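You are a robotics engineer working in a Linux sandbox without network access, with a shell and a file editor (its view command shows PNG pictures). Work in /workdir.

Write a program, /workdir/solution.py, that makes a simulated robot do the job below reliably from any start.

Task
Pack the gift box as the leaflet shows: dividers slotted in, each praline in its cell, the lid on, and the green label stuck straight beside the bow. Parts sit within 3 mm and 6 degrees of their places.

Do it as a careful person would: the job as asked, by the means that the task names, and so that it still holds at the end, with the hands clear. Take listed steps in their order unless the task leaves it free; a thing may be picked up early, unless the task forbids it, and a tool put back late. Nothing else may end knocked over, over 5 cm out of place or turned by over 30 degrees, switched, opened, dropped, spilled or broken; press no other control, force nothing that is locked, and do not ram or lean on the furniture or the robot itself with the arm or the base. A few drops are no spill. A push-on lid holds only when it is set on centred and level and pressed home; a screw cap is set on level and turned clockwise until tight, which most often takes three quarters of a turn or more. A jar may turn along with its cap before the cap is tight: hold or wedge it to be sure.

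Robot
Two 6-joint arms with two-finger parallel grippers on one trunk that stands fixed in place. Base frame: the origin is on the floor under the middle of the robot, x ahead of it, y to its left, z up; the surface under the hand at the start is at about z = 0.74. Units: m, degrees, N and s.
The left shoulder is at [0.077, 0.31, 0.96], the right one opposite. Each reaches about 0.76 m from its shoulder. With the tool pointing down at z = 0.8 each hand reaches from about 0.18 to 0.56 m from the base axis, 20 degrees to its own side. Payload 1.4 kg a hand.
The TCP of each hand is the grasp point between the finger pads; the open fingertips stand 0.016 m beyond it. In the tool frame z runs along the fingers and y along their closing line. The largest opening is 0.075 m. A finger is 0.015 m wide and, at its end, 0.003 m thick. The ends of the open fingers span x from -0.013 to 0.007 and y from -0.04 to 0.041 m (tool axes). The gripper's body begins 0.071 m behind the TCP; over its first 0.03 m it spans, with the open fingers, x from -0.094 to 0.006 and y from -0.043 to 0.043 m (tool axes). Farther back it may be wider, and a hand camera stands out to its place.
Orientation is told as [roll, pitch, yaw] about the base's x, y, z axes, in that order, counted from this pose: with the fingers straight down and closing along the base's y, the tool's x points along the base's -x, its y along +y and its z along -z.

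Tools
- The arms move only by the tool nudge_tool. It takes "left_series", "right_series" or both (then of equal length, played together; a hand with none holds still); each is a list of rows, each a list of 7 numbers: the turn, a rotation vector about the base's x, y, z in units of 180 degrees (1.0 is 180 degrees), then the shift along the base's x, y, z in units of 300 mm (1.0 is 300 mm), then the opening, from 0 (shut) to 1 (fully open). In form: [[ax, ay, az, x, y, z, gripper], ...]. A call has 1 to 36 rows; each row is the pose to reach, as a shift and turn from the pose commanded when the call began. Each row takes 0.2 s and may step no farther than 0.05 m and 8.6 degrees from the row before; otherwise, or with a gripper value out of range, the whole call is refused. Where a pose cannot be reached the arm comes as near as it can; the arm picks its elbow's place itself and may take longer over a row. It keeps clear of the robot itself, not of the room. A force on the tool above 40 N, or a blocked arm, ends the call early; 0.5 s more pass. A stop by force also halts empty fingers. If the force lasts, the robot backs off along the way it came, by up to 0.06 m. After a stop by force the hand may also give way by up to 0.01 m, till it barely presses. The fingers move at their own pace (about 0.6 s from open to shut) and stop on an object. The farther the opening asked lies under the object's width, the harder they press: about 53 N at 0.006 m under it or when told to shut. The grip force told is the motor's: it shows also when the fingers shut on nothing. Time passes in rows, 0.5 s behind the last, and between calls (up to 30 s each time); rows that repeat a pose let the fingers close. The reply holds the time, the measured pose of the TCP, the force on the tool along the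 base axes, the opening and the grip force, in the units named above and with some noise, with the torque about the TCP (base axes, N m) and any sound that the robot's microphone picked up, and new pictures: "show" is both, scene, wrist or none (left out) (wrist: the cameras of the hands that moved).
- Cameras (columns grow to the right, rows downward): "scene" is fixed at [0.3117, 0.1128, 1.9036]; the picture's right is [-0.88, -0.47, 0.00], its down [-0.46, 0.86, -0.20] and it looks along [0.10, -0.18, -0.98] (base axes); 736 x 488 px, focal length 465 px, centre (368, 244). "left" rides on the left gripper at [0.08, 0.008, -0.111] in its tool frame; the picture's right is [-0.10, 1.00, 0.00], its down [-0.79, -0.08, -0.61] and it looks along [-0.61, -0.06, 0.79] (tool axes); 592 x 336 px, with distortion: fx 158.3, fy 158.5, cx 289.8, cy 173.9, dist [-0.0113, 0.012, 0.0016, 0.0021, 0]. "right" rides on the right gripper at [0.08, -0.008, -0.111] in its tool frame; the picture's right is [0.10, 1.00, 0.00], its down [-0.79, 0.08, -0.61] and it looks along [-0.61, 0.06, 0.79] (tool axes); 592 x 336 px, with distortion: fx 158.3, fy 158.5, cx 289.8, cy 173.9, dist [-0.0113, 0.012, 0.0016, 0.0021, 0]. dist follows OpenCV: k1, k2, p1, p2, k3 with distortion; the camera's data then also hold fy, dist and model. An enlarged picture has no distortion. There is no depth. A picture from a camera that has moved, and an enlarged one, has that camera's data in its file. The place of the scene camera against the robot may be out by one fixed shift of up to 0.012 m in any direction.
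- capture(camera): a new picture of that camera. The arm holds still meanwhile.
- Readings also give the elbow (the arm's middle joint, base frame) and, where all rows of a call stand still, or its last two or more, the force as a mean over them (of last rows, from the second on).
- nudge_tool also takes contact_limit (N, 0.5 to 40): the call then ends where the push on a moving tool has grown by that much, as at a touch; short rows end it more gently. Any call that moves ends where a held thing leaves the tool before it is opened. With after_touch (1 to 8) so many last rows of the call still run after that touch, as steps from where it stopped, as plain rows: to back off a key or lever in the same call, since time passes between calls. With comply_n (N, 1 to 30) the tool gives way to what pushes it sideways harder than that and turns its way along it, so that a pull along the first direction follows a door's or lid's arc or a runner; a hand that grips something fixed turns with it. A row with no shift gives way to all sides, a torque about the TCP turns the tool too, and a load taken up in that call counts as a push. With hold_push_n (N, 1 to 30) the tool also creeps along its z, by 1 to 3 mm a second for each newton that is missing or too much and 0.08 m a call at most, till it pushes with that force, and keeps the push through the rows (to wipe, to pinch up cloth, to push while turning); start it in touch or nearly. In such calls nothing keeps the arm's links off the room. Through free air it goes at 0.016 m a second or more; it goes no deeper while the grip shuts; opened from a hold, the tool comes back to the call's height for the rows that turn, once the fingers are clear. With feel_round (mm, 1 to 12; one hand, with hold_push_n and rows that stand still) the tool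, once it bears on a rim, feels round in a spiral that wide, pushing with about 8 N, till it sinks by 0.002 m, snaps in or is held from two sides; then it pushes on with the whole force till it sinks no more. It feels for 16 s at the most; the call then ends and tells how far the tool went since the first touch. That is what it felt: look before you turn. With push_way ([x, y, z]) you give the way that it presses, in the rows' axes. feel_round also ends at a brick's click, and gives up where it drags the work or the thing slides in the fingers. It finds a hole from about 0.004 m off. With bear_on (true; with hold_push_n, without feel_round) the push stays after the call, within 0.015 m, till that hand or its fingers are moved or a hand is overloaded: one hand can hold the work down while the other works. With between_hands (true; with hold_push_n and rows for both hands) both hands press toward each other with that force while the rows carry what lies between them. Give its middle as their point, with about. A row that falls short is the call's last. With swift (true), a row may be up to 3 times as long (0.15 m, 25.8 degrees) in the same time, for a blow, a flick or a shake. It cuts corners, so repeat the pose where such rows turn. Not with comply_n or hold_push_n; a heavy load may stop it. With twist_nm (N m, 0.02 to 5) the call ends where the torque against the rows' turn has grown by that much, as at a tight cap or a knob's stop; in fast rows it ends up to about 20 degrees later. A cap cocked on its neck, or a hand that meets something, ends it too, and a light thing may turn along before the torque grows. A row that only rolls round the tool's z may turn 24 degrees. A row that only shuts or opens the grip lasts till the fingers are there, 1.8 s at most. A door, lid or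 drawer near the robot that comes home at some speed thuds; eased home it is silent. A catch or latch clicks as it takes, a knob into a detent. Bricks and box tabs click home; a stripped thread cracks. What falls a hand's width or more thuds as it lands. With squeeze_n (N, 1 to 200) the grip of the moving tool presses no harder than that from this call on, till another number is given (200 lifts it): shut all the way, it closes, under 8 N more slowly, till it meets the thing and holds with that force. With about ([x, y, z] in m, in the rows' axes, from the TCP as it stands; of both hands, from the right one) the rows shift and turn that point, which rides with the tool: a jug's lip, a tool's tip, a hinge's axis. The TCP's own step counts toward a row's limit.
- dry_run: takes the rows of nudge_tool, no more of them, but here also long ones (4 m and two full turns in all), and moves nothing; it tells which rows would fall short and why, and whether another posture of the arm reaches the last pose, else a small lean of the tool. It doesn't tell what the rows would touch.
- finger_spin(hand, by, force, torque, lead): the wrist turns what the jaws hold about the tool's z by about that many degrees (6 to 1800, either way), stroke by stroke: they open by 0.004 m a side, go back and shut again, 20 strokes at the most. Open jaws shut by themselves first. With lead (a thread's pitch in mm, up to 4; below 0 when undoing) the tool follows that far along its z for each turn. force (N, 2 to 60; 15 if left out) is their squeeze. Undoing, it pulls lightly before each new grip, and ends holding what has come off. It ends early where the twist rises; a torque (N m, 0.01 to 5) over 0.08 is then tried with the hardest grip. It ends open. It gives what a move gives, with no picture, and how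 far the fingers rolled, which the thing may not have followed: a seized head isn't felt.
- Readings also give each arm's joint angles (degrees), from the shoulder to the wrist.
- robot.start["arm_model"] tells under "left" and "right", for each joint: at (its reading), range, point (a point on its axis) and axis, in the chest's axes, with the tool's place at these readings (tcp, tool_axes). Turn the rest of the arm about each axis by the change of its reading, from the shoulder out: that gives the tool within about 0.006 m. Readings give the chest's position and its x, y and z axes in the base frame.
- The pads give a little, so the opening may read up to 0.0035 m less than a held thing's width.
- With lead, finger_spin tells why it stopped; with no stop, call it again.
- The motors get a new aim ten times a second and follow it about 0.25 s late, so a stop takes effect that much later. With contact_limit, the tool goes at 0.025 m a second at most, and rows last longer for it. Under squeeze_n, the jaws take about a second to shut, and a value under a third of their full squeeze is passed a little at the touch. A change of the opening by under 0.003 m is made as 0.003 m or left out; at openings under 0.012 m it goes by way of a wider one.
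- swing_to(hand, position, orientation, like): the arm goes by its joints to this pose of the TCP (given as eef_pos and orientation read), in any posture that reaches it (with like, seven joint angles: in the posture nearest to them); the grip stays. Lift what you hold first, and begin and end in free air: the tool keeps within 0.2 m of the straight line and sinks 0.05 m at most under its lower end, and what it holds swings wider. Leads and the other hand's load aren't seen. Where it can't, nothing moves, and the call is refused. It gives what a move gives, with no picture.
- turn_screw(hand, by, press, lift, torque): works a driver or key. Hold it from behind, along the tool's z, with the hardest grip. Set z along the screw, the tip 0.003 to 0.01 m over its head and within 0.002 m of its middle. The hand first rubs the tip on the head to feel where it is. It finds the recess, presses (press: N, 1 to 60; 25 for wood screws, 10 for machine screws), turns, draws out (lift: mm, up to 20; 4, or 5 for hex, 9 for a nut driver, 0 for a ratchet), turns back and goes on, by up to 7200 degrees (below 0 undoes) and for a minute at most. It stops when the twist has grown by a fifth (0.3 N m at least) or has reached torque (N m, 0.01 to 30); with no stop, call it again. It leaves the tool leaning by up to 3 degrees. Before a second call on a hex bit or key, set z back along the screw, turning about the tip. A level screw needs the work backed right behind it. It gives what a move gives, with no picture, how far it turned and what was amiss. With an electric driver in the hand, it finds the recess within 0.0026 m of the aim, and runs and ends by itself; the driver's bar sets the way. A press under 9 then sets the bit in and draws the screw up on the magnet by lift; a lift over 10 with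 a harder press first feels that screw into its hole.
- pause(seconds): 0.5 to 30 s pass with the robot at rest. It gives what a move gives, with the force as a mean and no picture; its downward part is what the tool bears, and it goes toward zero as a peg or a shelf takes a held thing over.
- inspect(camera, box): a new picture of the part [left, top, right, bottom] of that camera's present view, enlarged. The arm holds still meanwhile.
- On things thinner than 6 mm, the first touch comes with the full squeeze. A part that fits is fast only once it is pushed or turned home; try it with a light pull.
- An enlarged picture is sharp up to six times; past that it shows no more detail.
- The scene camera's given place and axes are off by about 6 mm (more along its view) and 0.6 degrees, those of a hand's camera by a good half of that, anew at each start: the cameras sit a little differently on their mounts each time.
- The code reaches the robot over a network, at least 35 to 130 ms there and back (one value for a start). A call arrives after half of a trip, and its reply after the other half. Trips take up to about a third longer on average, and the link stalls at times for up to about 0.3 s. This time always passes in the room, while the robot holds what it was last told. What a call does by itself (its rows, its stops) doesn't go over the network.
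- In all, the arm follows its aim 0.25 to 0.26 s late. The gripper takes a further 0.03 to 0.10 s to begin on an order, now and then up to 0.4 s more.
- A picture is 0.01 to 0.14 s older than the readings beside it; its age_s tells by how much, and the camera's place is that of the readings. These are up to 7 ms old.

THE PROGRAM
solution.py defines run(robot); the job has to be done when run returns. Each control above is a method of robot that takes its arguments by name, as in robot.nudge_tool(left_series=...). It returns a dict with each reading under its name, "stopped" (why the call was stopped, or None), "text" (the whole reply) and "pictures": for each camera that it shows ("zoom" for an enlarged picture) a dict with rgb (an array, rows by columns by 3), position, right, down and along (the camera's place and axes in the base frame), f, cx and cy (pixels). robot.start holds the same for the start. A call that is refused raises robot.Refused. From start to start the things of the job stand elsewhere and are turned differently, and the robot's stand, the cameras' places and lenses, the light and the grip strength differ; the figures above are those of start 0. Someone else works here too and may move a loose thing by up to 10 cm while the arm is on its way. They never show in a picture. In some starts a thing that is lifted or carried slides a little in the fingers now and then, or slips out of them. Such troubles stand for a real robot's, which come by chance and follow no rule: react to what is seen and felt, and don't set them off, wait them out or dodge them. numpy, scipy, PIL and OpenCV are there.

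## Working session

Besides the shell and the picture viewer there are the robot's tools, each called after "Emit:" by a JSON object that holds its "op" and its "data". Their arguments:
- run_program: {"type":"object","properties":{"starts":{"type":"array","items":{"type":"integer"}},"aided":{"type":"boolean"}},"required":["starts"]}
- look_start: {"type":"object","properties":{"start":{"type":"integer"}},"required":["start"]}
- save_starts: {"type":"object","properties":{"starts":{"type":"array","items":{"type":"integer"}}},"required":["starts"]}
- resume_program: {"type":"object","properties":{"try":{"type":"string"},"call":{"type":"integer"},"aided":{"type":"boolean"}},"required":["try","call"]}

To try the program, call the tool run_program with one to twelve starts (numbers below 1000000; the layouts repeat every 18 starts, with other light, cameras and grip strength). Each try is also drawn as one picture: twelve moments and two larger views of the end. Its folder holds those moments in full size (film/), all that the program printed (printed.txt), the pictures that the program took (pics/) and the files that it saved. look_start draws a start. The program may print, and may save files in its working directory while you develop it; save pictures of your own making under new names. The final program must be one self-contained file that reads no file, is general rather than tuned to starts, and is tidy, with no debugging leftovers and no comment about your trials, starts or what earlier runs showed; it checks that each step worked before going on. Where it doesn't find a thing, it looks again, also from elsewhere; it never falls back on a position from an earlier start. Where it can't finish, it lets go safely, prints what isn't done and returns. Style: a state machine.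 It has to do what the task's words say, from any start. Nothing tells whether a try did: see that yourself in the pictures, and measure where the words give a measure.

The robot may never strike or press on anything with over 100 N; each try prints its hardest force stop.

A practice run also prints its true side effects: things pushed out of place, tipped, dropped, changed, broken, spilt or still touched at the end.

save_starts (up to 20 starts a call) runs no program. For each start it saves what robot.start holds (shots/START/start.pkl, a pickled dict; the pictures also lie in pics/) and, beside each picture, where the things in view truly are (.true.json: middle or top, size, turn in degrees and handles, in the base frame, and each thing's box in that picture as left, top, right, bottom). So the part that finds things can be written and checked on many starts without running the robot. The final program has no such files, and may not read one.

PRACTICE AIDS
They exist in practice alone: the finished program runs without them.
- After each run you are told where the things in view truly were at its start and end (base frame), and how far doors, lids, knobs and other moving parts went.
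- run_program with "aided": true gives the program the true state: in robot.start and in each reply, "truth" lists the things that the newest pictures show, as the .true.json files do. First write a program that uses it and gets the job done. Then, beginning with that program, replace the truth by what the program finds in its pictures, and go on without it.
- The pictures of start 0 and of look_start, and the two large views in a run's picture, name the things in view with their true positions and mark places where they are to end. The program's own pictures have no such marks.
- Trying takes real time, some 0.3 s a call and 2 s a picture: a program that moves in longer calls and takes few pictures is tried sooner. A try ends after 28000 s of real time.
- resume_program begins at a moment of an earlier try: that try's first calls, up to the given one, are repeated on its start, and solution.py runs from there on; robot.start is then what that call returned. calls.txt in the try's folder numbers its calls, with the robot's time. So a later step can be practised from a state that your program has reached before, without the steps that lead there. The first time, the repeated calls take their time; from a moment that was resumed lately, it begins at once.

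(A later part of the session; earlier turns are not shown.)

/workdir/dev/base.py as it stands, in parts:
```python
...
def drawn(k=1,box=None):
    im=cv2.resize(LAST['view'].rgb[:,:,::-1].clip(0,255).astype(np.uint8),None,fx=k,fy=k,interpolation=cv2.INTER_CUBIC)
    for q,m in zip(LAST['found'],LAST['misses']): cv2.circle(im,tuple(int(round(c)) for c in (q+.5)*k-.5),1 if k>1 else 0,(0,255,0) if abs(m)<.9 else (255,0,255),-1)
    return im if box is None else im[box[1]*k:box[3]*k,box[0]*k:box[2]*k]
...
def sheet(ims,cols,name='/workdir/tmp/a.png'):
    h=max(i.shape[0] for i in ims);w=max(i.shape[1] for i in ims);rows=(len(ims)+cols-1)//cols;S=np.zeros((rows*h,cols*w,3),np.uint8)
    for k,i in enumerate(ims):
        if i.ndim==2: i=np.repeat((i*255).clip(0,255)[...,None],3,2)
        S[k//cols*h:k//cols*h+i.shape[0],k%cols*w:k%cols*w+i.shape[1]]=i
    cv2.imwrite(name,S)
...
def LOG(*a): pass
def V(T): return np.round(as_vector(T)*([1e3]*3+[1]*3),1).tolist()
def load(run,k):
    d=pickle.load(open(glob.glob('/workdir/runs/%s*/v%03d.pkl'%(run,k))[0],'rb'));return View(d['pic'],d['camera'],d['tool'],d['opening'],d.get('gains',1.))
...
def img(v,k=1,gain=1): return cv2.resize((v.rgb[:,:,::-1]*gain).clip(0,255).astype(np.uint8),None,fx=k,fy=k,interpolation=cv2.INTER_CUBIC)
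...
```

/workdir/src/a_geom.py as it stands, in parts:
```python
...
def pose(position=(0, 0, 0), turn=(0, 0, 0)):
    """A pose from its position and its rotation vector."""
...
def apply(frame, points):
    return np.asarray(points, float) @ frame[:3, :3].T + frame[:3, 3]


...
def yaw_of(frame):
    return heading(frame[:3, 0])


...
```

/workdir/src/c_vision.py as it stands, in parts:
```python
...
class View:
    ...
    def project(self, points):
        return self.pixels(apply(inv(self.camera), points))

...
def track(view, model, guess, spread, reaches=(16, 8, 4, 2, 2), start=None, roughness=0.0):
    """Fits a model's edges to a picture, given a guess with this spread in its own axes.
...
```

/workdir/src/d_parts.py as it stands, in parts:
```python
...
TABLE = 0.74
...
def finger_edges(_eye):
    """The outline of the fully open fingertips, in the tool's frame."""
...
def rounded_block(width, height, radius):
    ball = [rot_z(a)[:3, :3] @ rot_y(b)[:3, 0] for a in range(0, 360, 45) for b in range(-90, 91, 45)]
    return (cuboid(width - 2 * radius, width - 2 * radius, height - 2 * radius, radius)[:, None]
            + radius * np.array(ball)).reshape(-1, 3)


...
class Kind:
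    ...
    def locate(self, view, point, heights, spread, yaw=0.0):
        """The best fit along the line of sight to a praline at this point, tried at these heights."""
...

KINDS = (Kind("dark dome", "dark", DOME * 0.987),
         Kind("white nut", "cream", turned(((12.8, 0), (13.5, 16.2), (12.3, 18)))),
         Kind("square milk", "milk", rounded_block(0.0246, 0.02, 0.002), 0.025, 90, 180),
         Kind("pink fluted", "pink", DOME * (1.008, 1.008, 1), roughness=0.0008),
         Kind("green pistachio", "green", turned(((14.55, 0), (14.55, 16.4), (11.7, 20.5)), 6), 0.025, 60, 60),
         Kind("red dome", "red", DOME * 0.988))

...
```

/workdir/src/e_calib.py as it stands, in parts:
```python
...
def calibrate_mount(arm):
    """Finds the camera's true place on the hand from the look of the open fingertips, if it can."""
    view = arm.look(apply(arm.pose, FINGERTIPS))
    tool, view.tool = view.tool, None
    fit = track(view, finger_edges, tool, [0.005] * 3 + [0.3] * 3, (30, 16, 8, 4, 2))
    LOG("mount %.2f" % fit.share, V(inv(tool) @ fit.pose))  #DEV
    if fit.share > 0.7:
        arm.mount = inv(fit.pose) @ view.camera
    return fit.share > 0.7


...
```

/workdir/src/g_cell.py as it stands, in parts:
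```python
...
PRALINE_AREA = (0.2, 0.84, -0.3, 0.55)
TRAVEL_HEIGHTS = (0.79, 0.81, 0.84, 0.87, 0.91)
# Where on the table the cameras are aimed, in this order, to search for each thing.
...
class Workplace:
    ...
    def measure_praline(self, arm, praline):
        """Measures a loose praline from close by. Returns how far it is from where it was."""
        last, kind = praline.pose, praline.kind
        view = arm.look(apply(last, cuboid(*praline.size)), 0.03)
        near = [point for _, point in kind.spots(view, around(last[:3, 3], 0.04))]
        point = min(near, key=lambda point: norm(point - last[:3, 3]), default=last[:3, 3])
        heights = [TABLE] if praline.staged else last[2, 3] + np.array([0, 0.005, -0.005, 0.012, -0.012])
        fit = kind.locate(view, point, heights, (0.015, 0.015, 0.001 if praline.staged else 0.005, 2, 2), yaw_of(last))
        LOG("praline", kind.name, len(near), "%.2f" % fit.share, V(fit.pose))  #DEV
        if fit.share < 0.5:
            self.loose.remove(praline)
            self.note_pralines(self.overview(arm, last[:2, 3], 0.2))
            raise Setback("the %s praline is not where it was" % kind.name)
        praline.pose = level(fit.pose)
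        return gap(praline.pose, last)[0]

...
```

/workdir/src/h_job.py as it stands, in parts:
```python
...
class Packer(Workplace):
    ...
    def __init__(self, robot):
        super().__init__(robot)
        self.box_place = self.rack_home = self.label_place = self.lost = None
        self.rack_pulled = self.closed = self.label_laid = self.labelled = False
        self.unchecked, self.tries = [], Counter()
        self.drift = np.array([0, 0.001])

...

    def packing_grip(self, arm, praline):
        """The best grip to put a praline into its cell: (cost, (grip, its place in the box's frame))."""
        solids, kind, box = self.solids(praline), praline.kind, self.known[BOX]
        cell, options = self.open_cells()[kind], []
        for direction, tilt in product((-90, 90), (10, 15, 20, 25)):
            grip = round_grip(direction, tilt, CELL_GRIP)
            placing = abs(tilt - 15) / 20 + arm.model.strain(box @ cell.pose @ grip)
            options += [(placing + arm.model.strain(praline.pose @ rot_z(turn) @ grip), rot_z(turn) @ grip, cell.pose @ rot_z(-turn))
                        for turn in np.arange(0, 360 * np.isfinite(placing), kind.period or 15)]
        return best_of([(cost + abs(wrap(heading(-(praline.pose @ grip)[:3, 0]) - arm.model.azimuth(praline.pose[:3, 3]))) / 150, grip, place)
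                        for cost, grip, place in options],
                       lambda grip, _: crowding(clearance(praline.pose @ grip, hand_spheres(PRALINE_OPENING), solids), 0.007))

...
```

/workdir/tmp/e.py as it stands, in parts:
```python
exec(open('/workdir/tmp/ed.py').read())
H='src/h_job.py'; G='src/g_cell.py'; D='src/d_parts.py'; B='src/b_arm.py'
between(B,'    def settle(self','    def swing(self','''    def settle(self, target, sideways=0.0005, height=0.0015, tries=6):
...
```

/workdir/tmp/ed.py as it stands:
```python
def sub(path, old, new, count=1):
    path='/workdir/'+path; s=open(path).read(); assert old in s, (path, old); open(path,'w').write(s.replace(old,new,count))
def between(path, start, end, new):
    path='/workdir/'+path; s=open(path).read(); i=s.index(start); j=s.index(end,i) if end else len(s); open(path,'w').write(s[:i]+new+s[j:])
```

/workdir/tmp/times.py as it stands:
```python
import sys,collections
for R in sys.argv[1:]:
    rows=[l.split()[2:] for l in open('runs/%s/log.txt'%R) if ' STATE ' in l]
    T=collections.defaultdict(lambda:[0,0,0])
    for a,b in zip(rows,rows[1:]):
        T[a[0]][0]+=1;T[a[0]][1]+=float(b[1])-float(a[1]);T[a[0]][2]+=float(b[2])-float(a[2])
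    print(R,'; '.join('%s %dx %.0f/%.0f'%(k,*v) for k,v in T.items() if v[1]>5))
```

View /workdir/tmp/a.png

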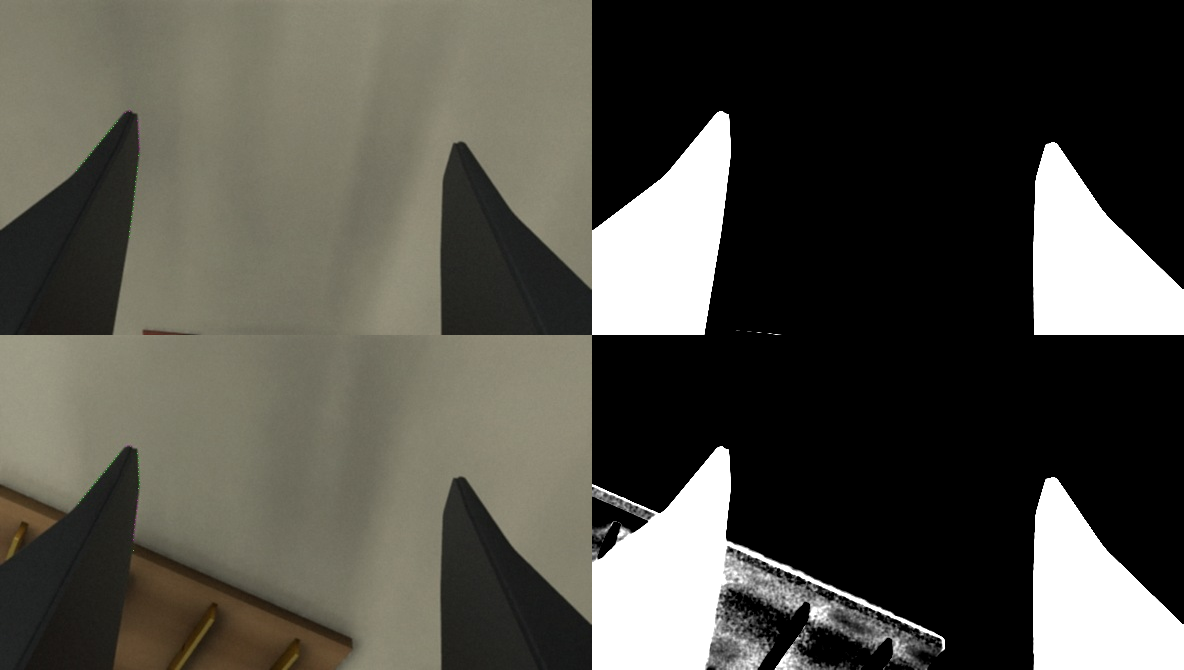

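```bash
cd /workdir && cat > tmp/q.py <<'E'
exec(open('/workdir/dev/base.py').read())
R='031_start58'
v=load(R,7); tool=v.tool; v.tool=None; print(v.opening, v.focal, V(inv(tool)@v.camera))
im=img(v)
for p in v.project(apply(tool,finger_edges(0)[0][0][:,:3])): cv2.circle(im,tuple(int(x) for x in p),1,(0,0,255),-1)
ims=[im]
for spread,reach in (([.005]*3+[.3]*3,(30,16,8,4,2)),([.005]*3+[.3]*3,(50,30,16,8,4,2)),([.005]*3+[1]*3,(30,16,8,4,2))):
    fit=track(v,finger_edges,tool,spread,reach); print(fit.share,V(inv(tool)@fit.pose))
    im=drawn()
    for p in v.project(apply(fit.pose,finger_edges(0)[0][0][:,:3])): cv2.circle(im,tuple(int(x) for x in p),0,(0,0,255),-1)
    ims.append(im)
sheet(ims,2)
E
python3 tmp/q.py; grep -h mount runs/02[2-9]*/log.txt runs/030*/log.txt runs/031_start38/log.txt | cut -c1-80 | head -30
```

```text
0.0749 651.3 [78.8, -8.0, -108.8, -30.6, -27.6, 81.1]
0.3888888888888889 [-0.7, 0.7, 0.0, -0.0, 0.0, 0.0]
0.9777777777777777 [-5.5, -1.2, 9.1, -0.1, 0.1, 0.1]
0.4777777777777778 [-1.6, 0.7, 1.3, -0.0, 0.2, 1.0]
[7] mount 0.98 [3.5, -0.4, -1.6, 0.0, 0.1, -0.0]
[46] mount 0.89 [3.1, -2.1, -5.7, 0.1, 0.0, -0.0]
[7] mount 1.00 [2.4, -1.5, -1.1, -0.0, 0.1, 0.1]
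[45] mount 1.00 [5.9, -4.4, -0.1, -0.3, 0.0, 0.3]
[7] mount 1.00 [-1.9, -0.9, 0.6, 0.2, -0.0, -0.1]
[47] mount 1.00 [-1.4, 0.6, 3.9, -0.3, 0.1, 0.3]
[7] mount 1.00 [-1.0, 2.4, 1.1, -0.2, 0.0, 0.2]
[44] mount 0.99 [2.5, -4.1, -1.7, 0.2, 0.1, -0.2]
[7] mount 0.99 [-4.1, -1.4, 2.3, 0.4, 0.0, -0.2]
[46] mount 1.00 [2.1, 0.1, -2.9, 0.2, -0.0, -0.1]
[7] mount 0.98 [-2.4, 1.6, 1.8, 0.1, -0.0, -0.1]
[47] mount 1.00 [2.9, -0.1, -1.7, 0.0, 0.1, -0.1]
[7] mount 1.00 [1.3, 1.2, -1.8, 0.2, 0.1, -0.2]
[45] mount 1.00 [4.2, 0.0, 0.1, -0.2, 0.0, 0.2]
[7] mount 1.00 [0.7, 4.8, -4.2, 0.0, 0.0, -0.2]
[26] mount 1.00 [-0.0, -0.0, 0.0, -0.0, 0.0, -0.1]
[64] mount 1.00 [-4.0, -0.3, 0.3, -0.2, 0.1, 0.1]
```

View /workdir/tmp/a.png

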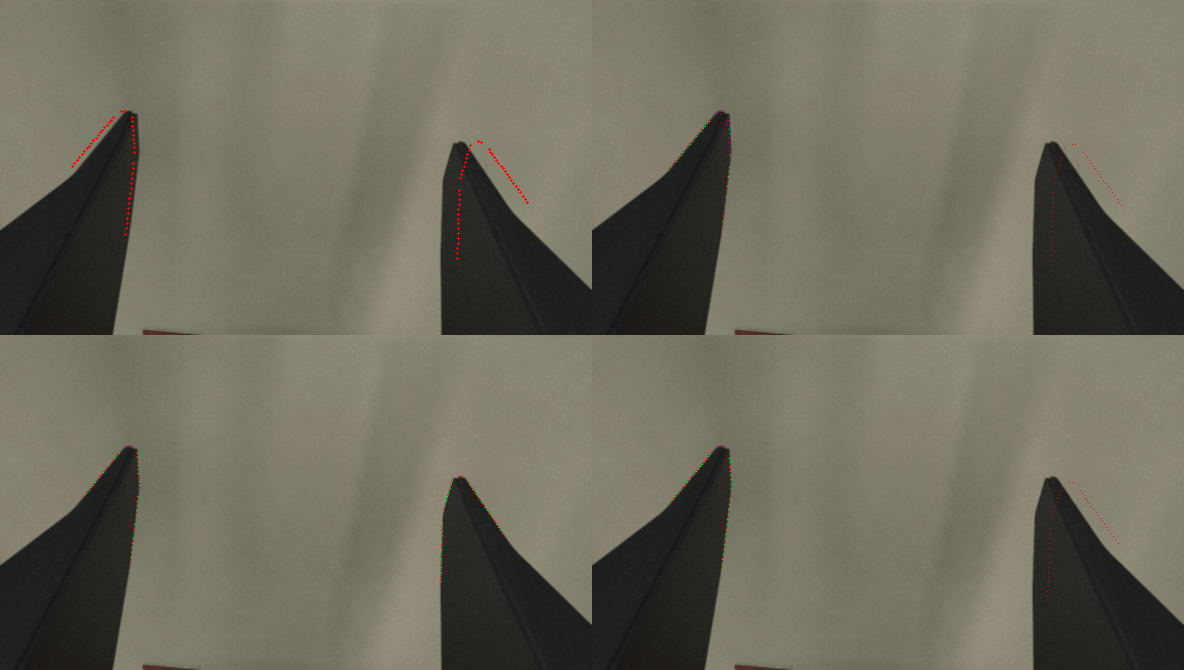

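```bash
cd /workdir && sed -i 's/\[0.005\] \* 3 + \[0.3\] \* 3, (30, 16, 8, 4, 2))/[0.01] * 3 + [0.3] * 3, (80, 50, 30, 16, 8, 4, 2))/' src/e_calib.py && awk -F'[][]' '$2>=255 && $2<=515' runs/031_start38/log.txt | grep "praline \|in hand\|release\|check \|measure box\|pinch\|SETB" | grep -v STATE | awk '/ praline .* \[/{last=$0;next} /pinch/{p=$0;next} /measure box/{b=$0;next} /in hand/{print last; print p; print b; print; next} /release/{print;next} /check/{print b; print}' | cut -c1-130; grep calibrated runs/031_start38/log.txt
```

```text
[274] praline dark dome 1 0.96 [314.4, 31.1, 741.9, -0.8, 0.9, -19.5]
[276] pinch 0.0232
[278] measure box 0.69 [349.8, -163.3, 740.7, 1.0, -0.3, 149.4]
[279] in hand 0.79 [-0.1, -0.7, 0.1, -0.3, -0.0, 0.0]
[286] release [-0.2, 1.3, 4.9, -0.1, 0.2, 0.1] ('TRUE', [0.6, -0.9], 1, -11)
[290] measure box 0.89 [348.3, -164.3, 740.4, 0.2, -1.5, 148.9]
[291] check dark dome 0.68 [0.8, 0.4, 0.1, 0.0, 0.0, 0.0] ('TRUE', [0.7, -0.2], 1, -12)
[306] praline square milk 1 0.95 [312.0, 32.0, 742.4, 0.3, 0.7, 43.7]
[309] pinch 0.0241
[312] measure box 0.62 [351.0, -164.2, 741.5, 0.9, -1.6, 149.2]
[313] in hand 0.72 [0.1, 0.3, -0.0, -0.2, -0.0, -0.2]
[317] release [-0.2, 1.4, 3.0, -0.0, -0.0, 0.1] ('TRUE', [-1.1, -0.5], 2, 1)
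[321] measure box 0.85 [348.3, -163.6, 740.5, 0.5, -1.4, 148.9]
[322] check square milk 0.88 [-1.3, -0.0, 0.1, 0.0, -0.0, 1.5] ('TRUE', [-0.9, -0.4], 1, 0)
[342] praline red dome 1 0.88 [314.8, 31.7, 741.3, -0.6, 1.1, -31.7]
[346] pinch 0.023
[348] measure box 0.61 [351.6, -162.5, 741.6, 0.2, -1.4, 148.7]
[349] in hand 0.75 [0.0, -0.9, -0.1, -0.9, -0.0, -0.0]
[355] release [0.1, 0.6, 3.2, -0.0, 0.1, -0.1] 
[359] measure box 0.75 [351.0, -162.4, 742.9, 0.9, -2.1, 149.3]
[360] check red dome 0.68 [-1.2, 1.8, 0.1, -0.0, -0.0, 0.0] 
[375] measure box 0.77 [351.5, -161.7, 742.9, 0.8, -2.1, 149.0]
[376] check red dome 0.64 [-4.4, 0.2, 0.0, -0.0, -0.0, 0.0] 
[391] measure box 0.76 [352.0, -161.2, 743.1, 0.7, -2.1, 148.8]
[392] check red dome 0.68 [-4.6, -1.0, 0.0, -0.0, -0.0, 0.0] 
[407] measure box 0.79 [352.8, -161.0, 743.1, 0.7, -2.1, 148.6]
[408] check red dome 0.68 [-3.0, -1.2, 0.1, 0.0, -0.0, -0.0] 
[422] measure box 0.72 [353.1, -161.5, 743.1, 0.7, -2.0, 148.6]
[423] check red dome 0.70 [-0.7, 0.6, 0.1, -0.0, 0.0, 0.0] 
[459] praline pink fluted 1 0.97 [314.1, 34.1, 740.2, -0.0, 0.2, -16.7]
[464] pinch 0.0221
[466] measure box 0.65 [352.5, -161.5, 741.8, 0.5, -0.9, 148.2]
[467] in hand 0.99 [0.1, -0.7, 0.3, 0.2, 0.0, 0.0]
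[470] release [0.2, 1.4, 3.8, -0.2, 0.3, -0.1] ('TRUE', [-0.5, 2.5], 1, 4)
[474] measure box 0.70 [351.1, -162.4, 740.5, 0.6, -1.5, 148.4]
[475] check pink fluted 1.00 [-0.7, 2.1, -0.0, -0.0, -0.0, -0.0] ('TRUE', [-0.6, 1.9], 1, 4)
[491] measure box 0.75 [350.7, -161.7, 740.7, 0.5, -1.5, 148.5]
[492] check pink fluted 1.00 [-0.6, 0.7, -0.0, -0.0, -0.0, -0.0] ('TRUE', [-0.9, 0.4], 1, 4)
[19] calibrated right [-0.03  0.44 -0.   -2.87  0.11 -1.21] [491.7, -162.7, 740.0, 0.0, 0.0, 81.7] 9.3
[36] calibrated right [ 0.12  0.4   0.83 -3.71 -0.11 -1.09] [492.2, -161.9, 740.0, 0.0, 0.0, 81.6] 0.7
[74] calibrated left [-0.21  1.08  0.3   0.91 -0.15  2.4 ] [351.5, -160.0, 740.0, 0.0, 0.0, 149.8] 1.4
```

```bash
cd /workdir && cat > tmp/q.py <<'E'
exec(open('/workdir/dev/base.py').read())
import re,collections
def vec(s): 
    a=np.array(eval(s)); return pose(a[:3]/1e3,a[3:])
for R in ('029_start13','029_start22','030_start40','030_start32','031_start38'):
    lines=open('runs/%s/log.txt'%R).read().splitlines(); out=collections.defaultdict(list); chk=collections.defaultdict(list)
    for i,l in enumerate(lines):
        k=int(l[1:l.index(']')])
        if '] praline ' in l: last=(k,l)
        if 'measure box' in l: box=vec(l[l.rindex('['):])
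        if 'packing_grip' in l:
            k,l=last; kind=[q for q in KINDS if q.name in l][0]; T=vec(l[l.index('[',3):l.rindex(']')+1]); v=load(R,k)
            f=kind.fit(v,T,(.015,.015,.01,.3,.3,15 if kind.flats else .1)); f=kind.fit(v,f.pose,(.015,.015,.01,.3,.3,15 if kind.flats else .1))
            out[kind.name[:3]].append('%.1f(%.1f)'%(f.pose[2,3]*1e3-740,f.share))
    print(R,' '.join('%s %s'%(k,','.join(out[k])) for k in sorted(out)))
E
python3 tmp/q.py
```

```text
029_start13 dar 0.5(1.0),0.4(1.0) gre 0.7(1.0),-0.2(1.0) pin -1.0(1.0),-0.6(1.0) red -0.6(0.8),-0.2(1.0) squ 0.6(1.0),0.8(1.0) whi -0.8(1.0),-0.0(0.9)
029_start22 dar 0.1(1.0),0.2(1.0) gre 1.8(0.8) pin -0.5(1.0),-0.7(0.9) red -0.9(1.0),-2.3(0.8) squ 0.6(1.0),0.4(1.0) whi 0.9(0.9)
030_start40 dar 0.6(1.0),0.8(1.0) gre 0.8(0.9),1.1(1.0) pin 0.1(1.0),-0.4(1.0) red 0.3(1.0),-0.0(0.9) squ 0.3(1.0),1.2(1.0) whi 0.9(0.9)
030_start32 dar -0.0(1.0),-0.2(1.0) gre 0.7(1.0) pin -0.8(1.0),-1.9(1.0),-1.0(1.0) red -0.7(1.0) squ -0.1(1.0) whi 0.2(0.8)
031_start38 dar 2.6(1.0) gre 1.9(0.8) pin 1.6(1.0) red 1.8(0.9) squ 3.0(1.0)
```

```bash
cd /workdir && cat > tmp/e1.py <<'E'
exec(open('/workdir/tmp/ed.py').read())
g='src/g_cell.py'
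between(g,"        heights = [TABLE] if","        LOG(\"praline\"",'''        heights = last[2, 3] + np.array([0, 0.005, -0.005, 0.012, -0.012])
        fit = kind.locate(view, point, heights, (0.015, 0.015, 0.008, 1, 1), yaw_of(last))
''')
sub(g,"TRAVEL_HEIGHTS = (0.79, 0.81, 0.84, 0.87, 0.91)","TRAVEL_HEIGHTS = (0.79, 0.8, 0.81, 0.82, 0.84, 0.87, 0.91)")
d='src/d_parts.py'
sub(d,"DOME * (1.008, 1.008, 1)","DOME")
sub(d,"DOME * 0.988","DOME * 0.984")
sub(d,"DOME * 0.987","DOME * 0.989")
sub(d,"(14.55, 0), (14.55, 16.4), (11.7, 20.5)","(14.6, 0), (14.6, 16.5), (11.75, 20.6)")
sub(d,"rounded_block(0.0246, 0.02, 0.002)","rounded_block(0.0247, 0.02, 0.002)")
sub('src/h_job.py',"np.array([0, 0.001])","np.array([0, 0.0008])")
E
python3 tmp/e1.py; cat > tmp/q.py <<'E'
exec(open('/workdir/dev/base.py').read())
R='031_start38'
sheet([img(load(R,523),1,1.3),img(load(R,526),1,1.3)]+[cv2.imread(f) for f in sorted(glob.glob('runs/%s/s*.png'%R))[:2]],2)
E
python3 tmp/q.py; awk -F'[][]' '$2>=433 && $2<=450' runs/031_start38/log.txt | grep -v settle | cut -c1-140
```

```text
[433] DROP ('stage_praline', 4) [404.8, 30.9, 791.0, 51.9, 152.8, -9.0]
[435] SETBACK dropped on purpose
[435] STATE recover 978.3 913
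[438] STATE choose 983.5 917
[438] STATE search_praline 983.5 917
[441] measure box 0.54 [353.2, -164.0, 744.1, 1.0, -1.5, 148.3]
[441] recognise box 0.77 0.55 [353.2, -164.0, 744.1, 1.0, -1.5, 148.3]
[444] STATE choose 999.0 934
[444] STATE take_praline 999.0 934
[447] praline pink fluted 1 1.00 [477.2, 51.7, 736.3, -0.0, -0.1, 0.0]
[447] take left fetch_grip 1.13 [-2.7, 1.6, 24.0, 43.6, 159.6, -5.7]
```

View /workdir/tmp/a.png

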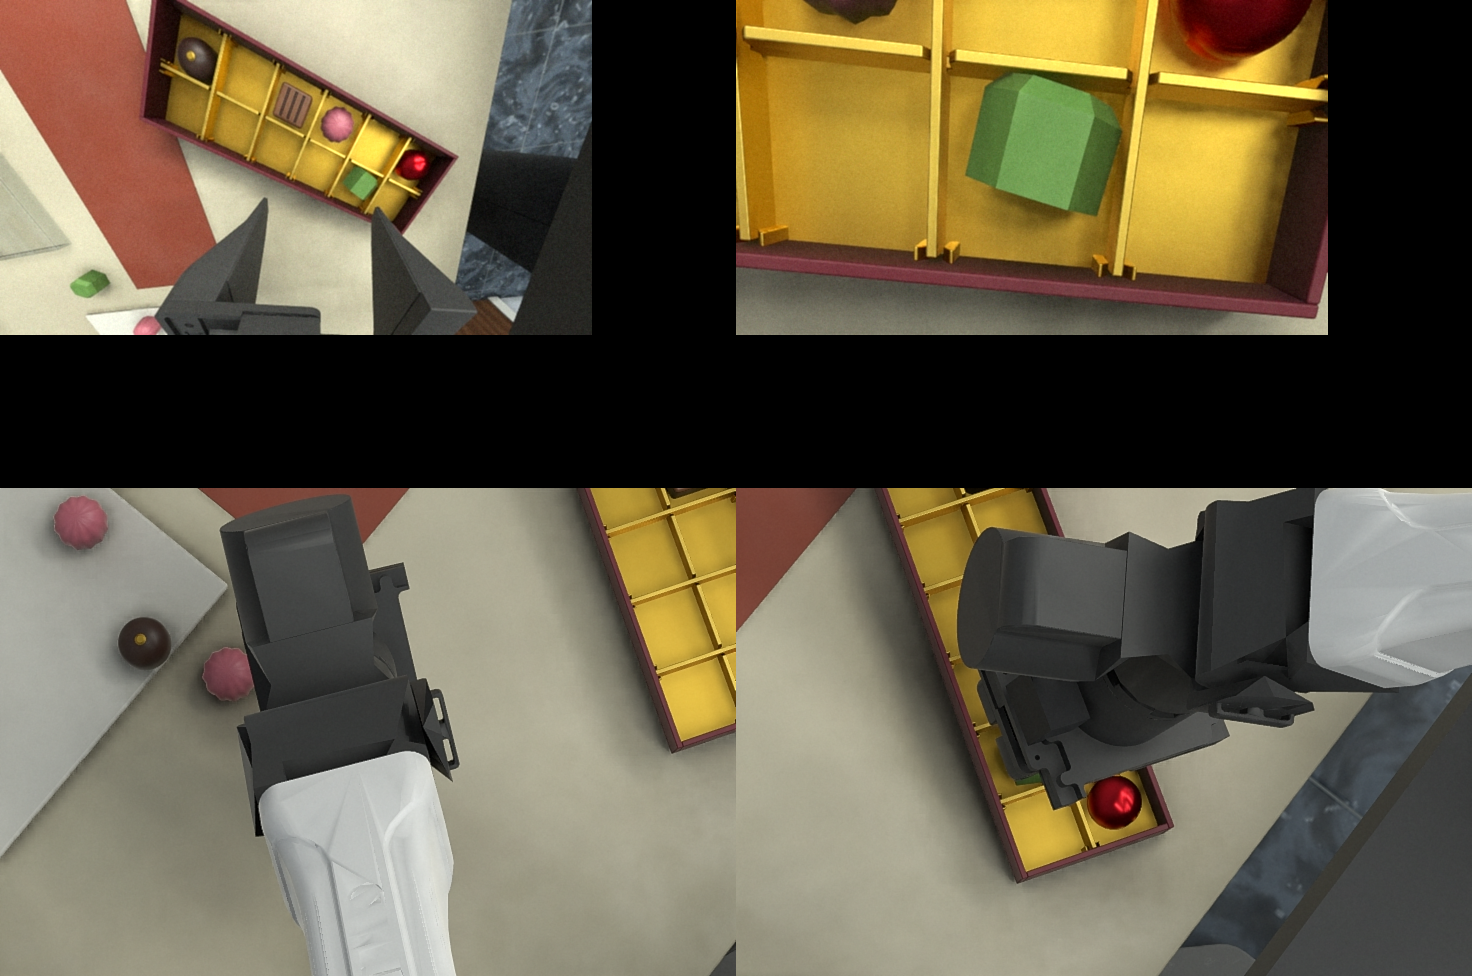

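```bash
cd /workdir && for r in 030_start40 030_start32 031_start38; do echo $r; grep "height\|SETB" runs/$r/log.txt | head -16 | cut -c1-110; done; python3 tmp/times.py 031_start38
```

```text
030_start40
[78] height [-0.0, 1.7, 4.6, 0.2, 0.3, -0.2] [-0.7, 0.0, 0.9]
[79] height [1.0, 0.7, 1.1, 0.0, -0.3, 0.1] [-0.6, -0.7, 4.5]
[107] height [0.3, 0.1, 3.8, -0.1, -0.1, -0.1] [-0.2, -0.8, -0.1]
[108] height [0.1, -0.0, 0.5, -0.1, -0.1, -0.1] [-0.7, 0.5, 3.5]
[137] height [-0.4, 0.4, 8.8, 0.3, 0.5, -0.1] [0.6, 0.8, 3.9]
[137] SETBACK a divider stands 9 mm high
[155] height [0.6, -0.0, 4.2, 0.1, 0.0, 0.1] [1.0, 0.6, 0.1]
[156] height [1.1, -0.1, 0.4, -0.1, -0.2, 0.1] [-1.4, -1.3, 2.1]
[181] height [0.5, 0.1, 2.9, 0.1, 0.1, -0.0] [0.9, 0.6, -0.5]
[182] height [0.7, -0.3, 0.2, 0.1, -0.1, -0.1] [-0.9, 0.7, 3.3]
[210] height [-0.4, -0.7, 2.4, -0.0, -0.0, -0.2] [-1.3, 0.3, 0.3]
[211] height [0.0, -1.3, -0.1, -0.2, -0.1, -0.2] [-1.4, 0.6, 0.9]
[244] height [1.1, -0.3, 4.0, -0.0, 0.1, -0.1] [-0.1, -0.4, -0.7]
[245] height [1.2, -0.5, 0.5, -0.0, -0.1, 0.0] [0.6, -1.5, 3.6]
[375] SETBACK the fingers missed the praline
[390] SETBACK the fingers missed the praline
030_start32
[97] height [-0.7, -2.0, 2.9, -0.2, 0.2, -0.1] [-0.6, 0.5, -0.7]
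[98] height [-1.1, -1.7, 1.5, -0.2, 0.2, -0.0] [-2.5, -1.0, 5.2]
[133] height [-0.1, 0.8, 3.6, 0.1, 0.1, 0.1] [0.4, -0.3, -1.0]
[134] height [0.3, 0.2, 1.7, -0.0, -0.1, 0.0] [-1.3, 0.6, 5.2]
[160] height [-0.1, 0.8, 4.0, 0.2, -0.1, 0.0] [0.3, 1.1, -0.6]
[161] height [-0.2, 0.5, 2.5, 0.2, 0.0, -0.1] [0.4, -1.0, 5.4]
[196] height [-1.5, 1.3, 3.6, 0.1, 0.2, 0.1] [0.4, -0.4, -0.5]
[197] height [0.1, 0.4, 1.2, -0.0, 0.1, -0.0] [-0.9, -0.3, 6.8]
[226] height [-0.1, 1.0, 2.8, 0.1, 0.1, 0.1] [-0.6, -0.5, 0.5]
[227] height [0.0, -0.3, 1.7, -0.0, -0.0, 0.1] [-1.1, -0.2, 4.7]
[256] height [-1.6, 0.7, 2.9, 0.0, 0.2, 0.1] [0.4, -0.2, 1.5]
[257] height [-1.7, 0.3, 2.4, 0.1, 0.2, 0.0] [-0.9, -0.8, 7.8]
[324] SETBACK stopped in row 17 (right hand): the held thing left the tool; the commanded pose is now the meas
[355] SETBACK the dark dome praline does not go into its cell
[405] SETBACK the pink fluted praline is not in its cell
[443] SETBACK the pink fluted praline is not where it was
031_start38
[19] SETBACK the looks at the box do not agree
[96] height [-0.1, -1.1, 2.2, -0.2, 0.2, -0.0] [0.4, 0.0, -0.4]
[97] height [-0.2, -0.8, 1.9, -0.1, 0.2, -0.0] [-0.3, -0.3, 5.9]
[123] height [-0.3, -0.0, 3.9, 0.0, -0.1, -0.1] [-1.2, 0.3, -0.1]
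[124] height [0.4, -0.1, 0.7, -0.1, -0.1, -0.0] [-1.0, -0.8, 3.6]
[155] height [-0.8, 0.7, 1.2, 0.1, 0.1, 0.0] [-1.1, 0.9, 0.1]
[156] height [-0.2, 0.7, 0.8, -0.0, 0.0, 0.0] [-0.9, -1.0, 3.3]
[183] height [-0.4, 0.3, 2.9, 0.0, 0.2, 0.0] [0.1, -0.1, -0.4]
[184] height [-0.2, 0.3, 0.4, -0.1, -0.1, 0.0] [0.4, -0.1, 4.4]
[212] height [-0.3, 0.2, 3.5, 0.2, 0.3, -0.0] [1.7, 0.8, -0.7]
[213] height [0.1, 0.5, 0.9, 0.1, 0.2, 0.0] [0.5, 0.1, 2.6]
[244] height [-1.2, 0.3, 3.0, 0.2, 0.3, -0.0] [0.5, 1.9, -1.0]
[245] height [-1.6, 0.7, 1.1, 0.1, 0.2, -0.0] [-0.8, 0.0, 3.6]
[327] SETBACK the red dome praline is not where it was
[370] SETBACK stopped in row 4 (right hand): the held thing left the tool; the commanded pose is now the measu
[386] SETBACK stopped in row 4 (right hand): the held thing left the tool; the commanded pose is now the measu
031_start38 calibrate_right 2x 97/94; recover 11x 63/40; survey_near 1x 28/36; take_box 1x 21/11; set_box 1x 12/14; calibrate_left 1x 50/48; take_divider 6x 94/64; show_divider 6x 61/62; insert_divider 6x 221/233; survey_far 1x 34/36; take_praline 12x 222/138; stage_praline 6x 66/70; place_praline 5x 75/72; check_praline 14x 71/78; centre_praline 5x 99/100; search_praline 6x 31/48
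```

```bash
cd /workdir && wc -l src/*.py && cat build.sh && cat tmp/sum.sh
```

```text
    98 src/a_geom.py
   224 src/b_arm.py
   237 src/c_vision.py
   261 src/d_parts.py
    54 src/e_calib.py
   103 src/f_room.py
   241 src/g_cell.py
   757 src/h_job.py
  1975 total
#!/bin/bash
# build.sh [exp.py ...] = dev build ; build.sh final = clean build
cd /workdir
if [ "$1" = final ]; then cat src/*.py | grep -v '#DEV$' | grep -v '^#MASKS' > solution.py; else cat src/*.py dev/trace.py $@ > solution.py; fi
python3 -m py_compile solution.py && rm -rf __pycache__
#!/bin/bash
# sum.sh run [pattern]
for d in /workdir/runs/$1_start*; do echo "== $(basename $d)"; grep "SETB\|DROP\|${2:-check \|stray\|raked\|in cell\|final\|lid rel}" $d/log.txt | sed "s/, 0\.0\|, -0\.0//g; s/SETBACK/!!/; s/; the commanded.*//; s/ praline//" | cut -c1-150; done
```

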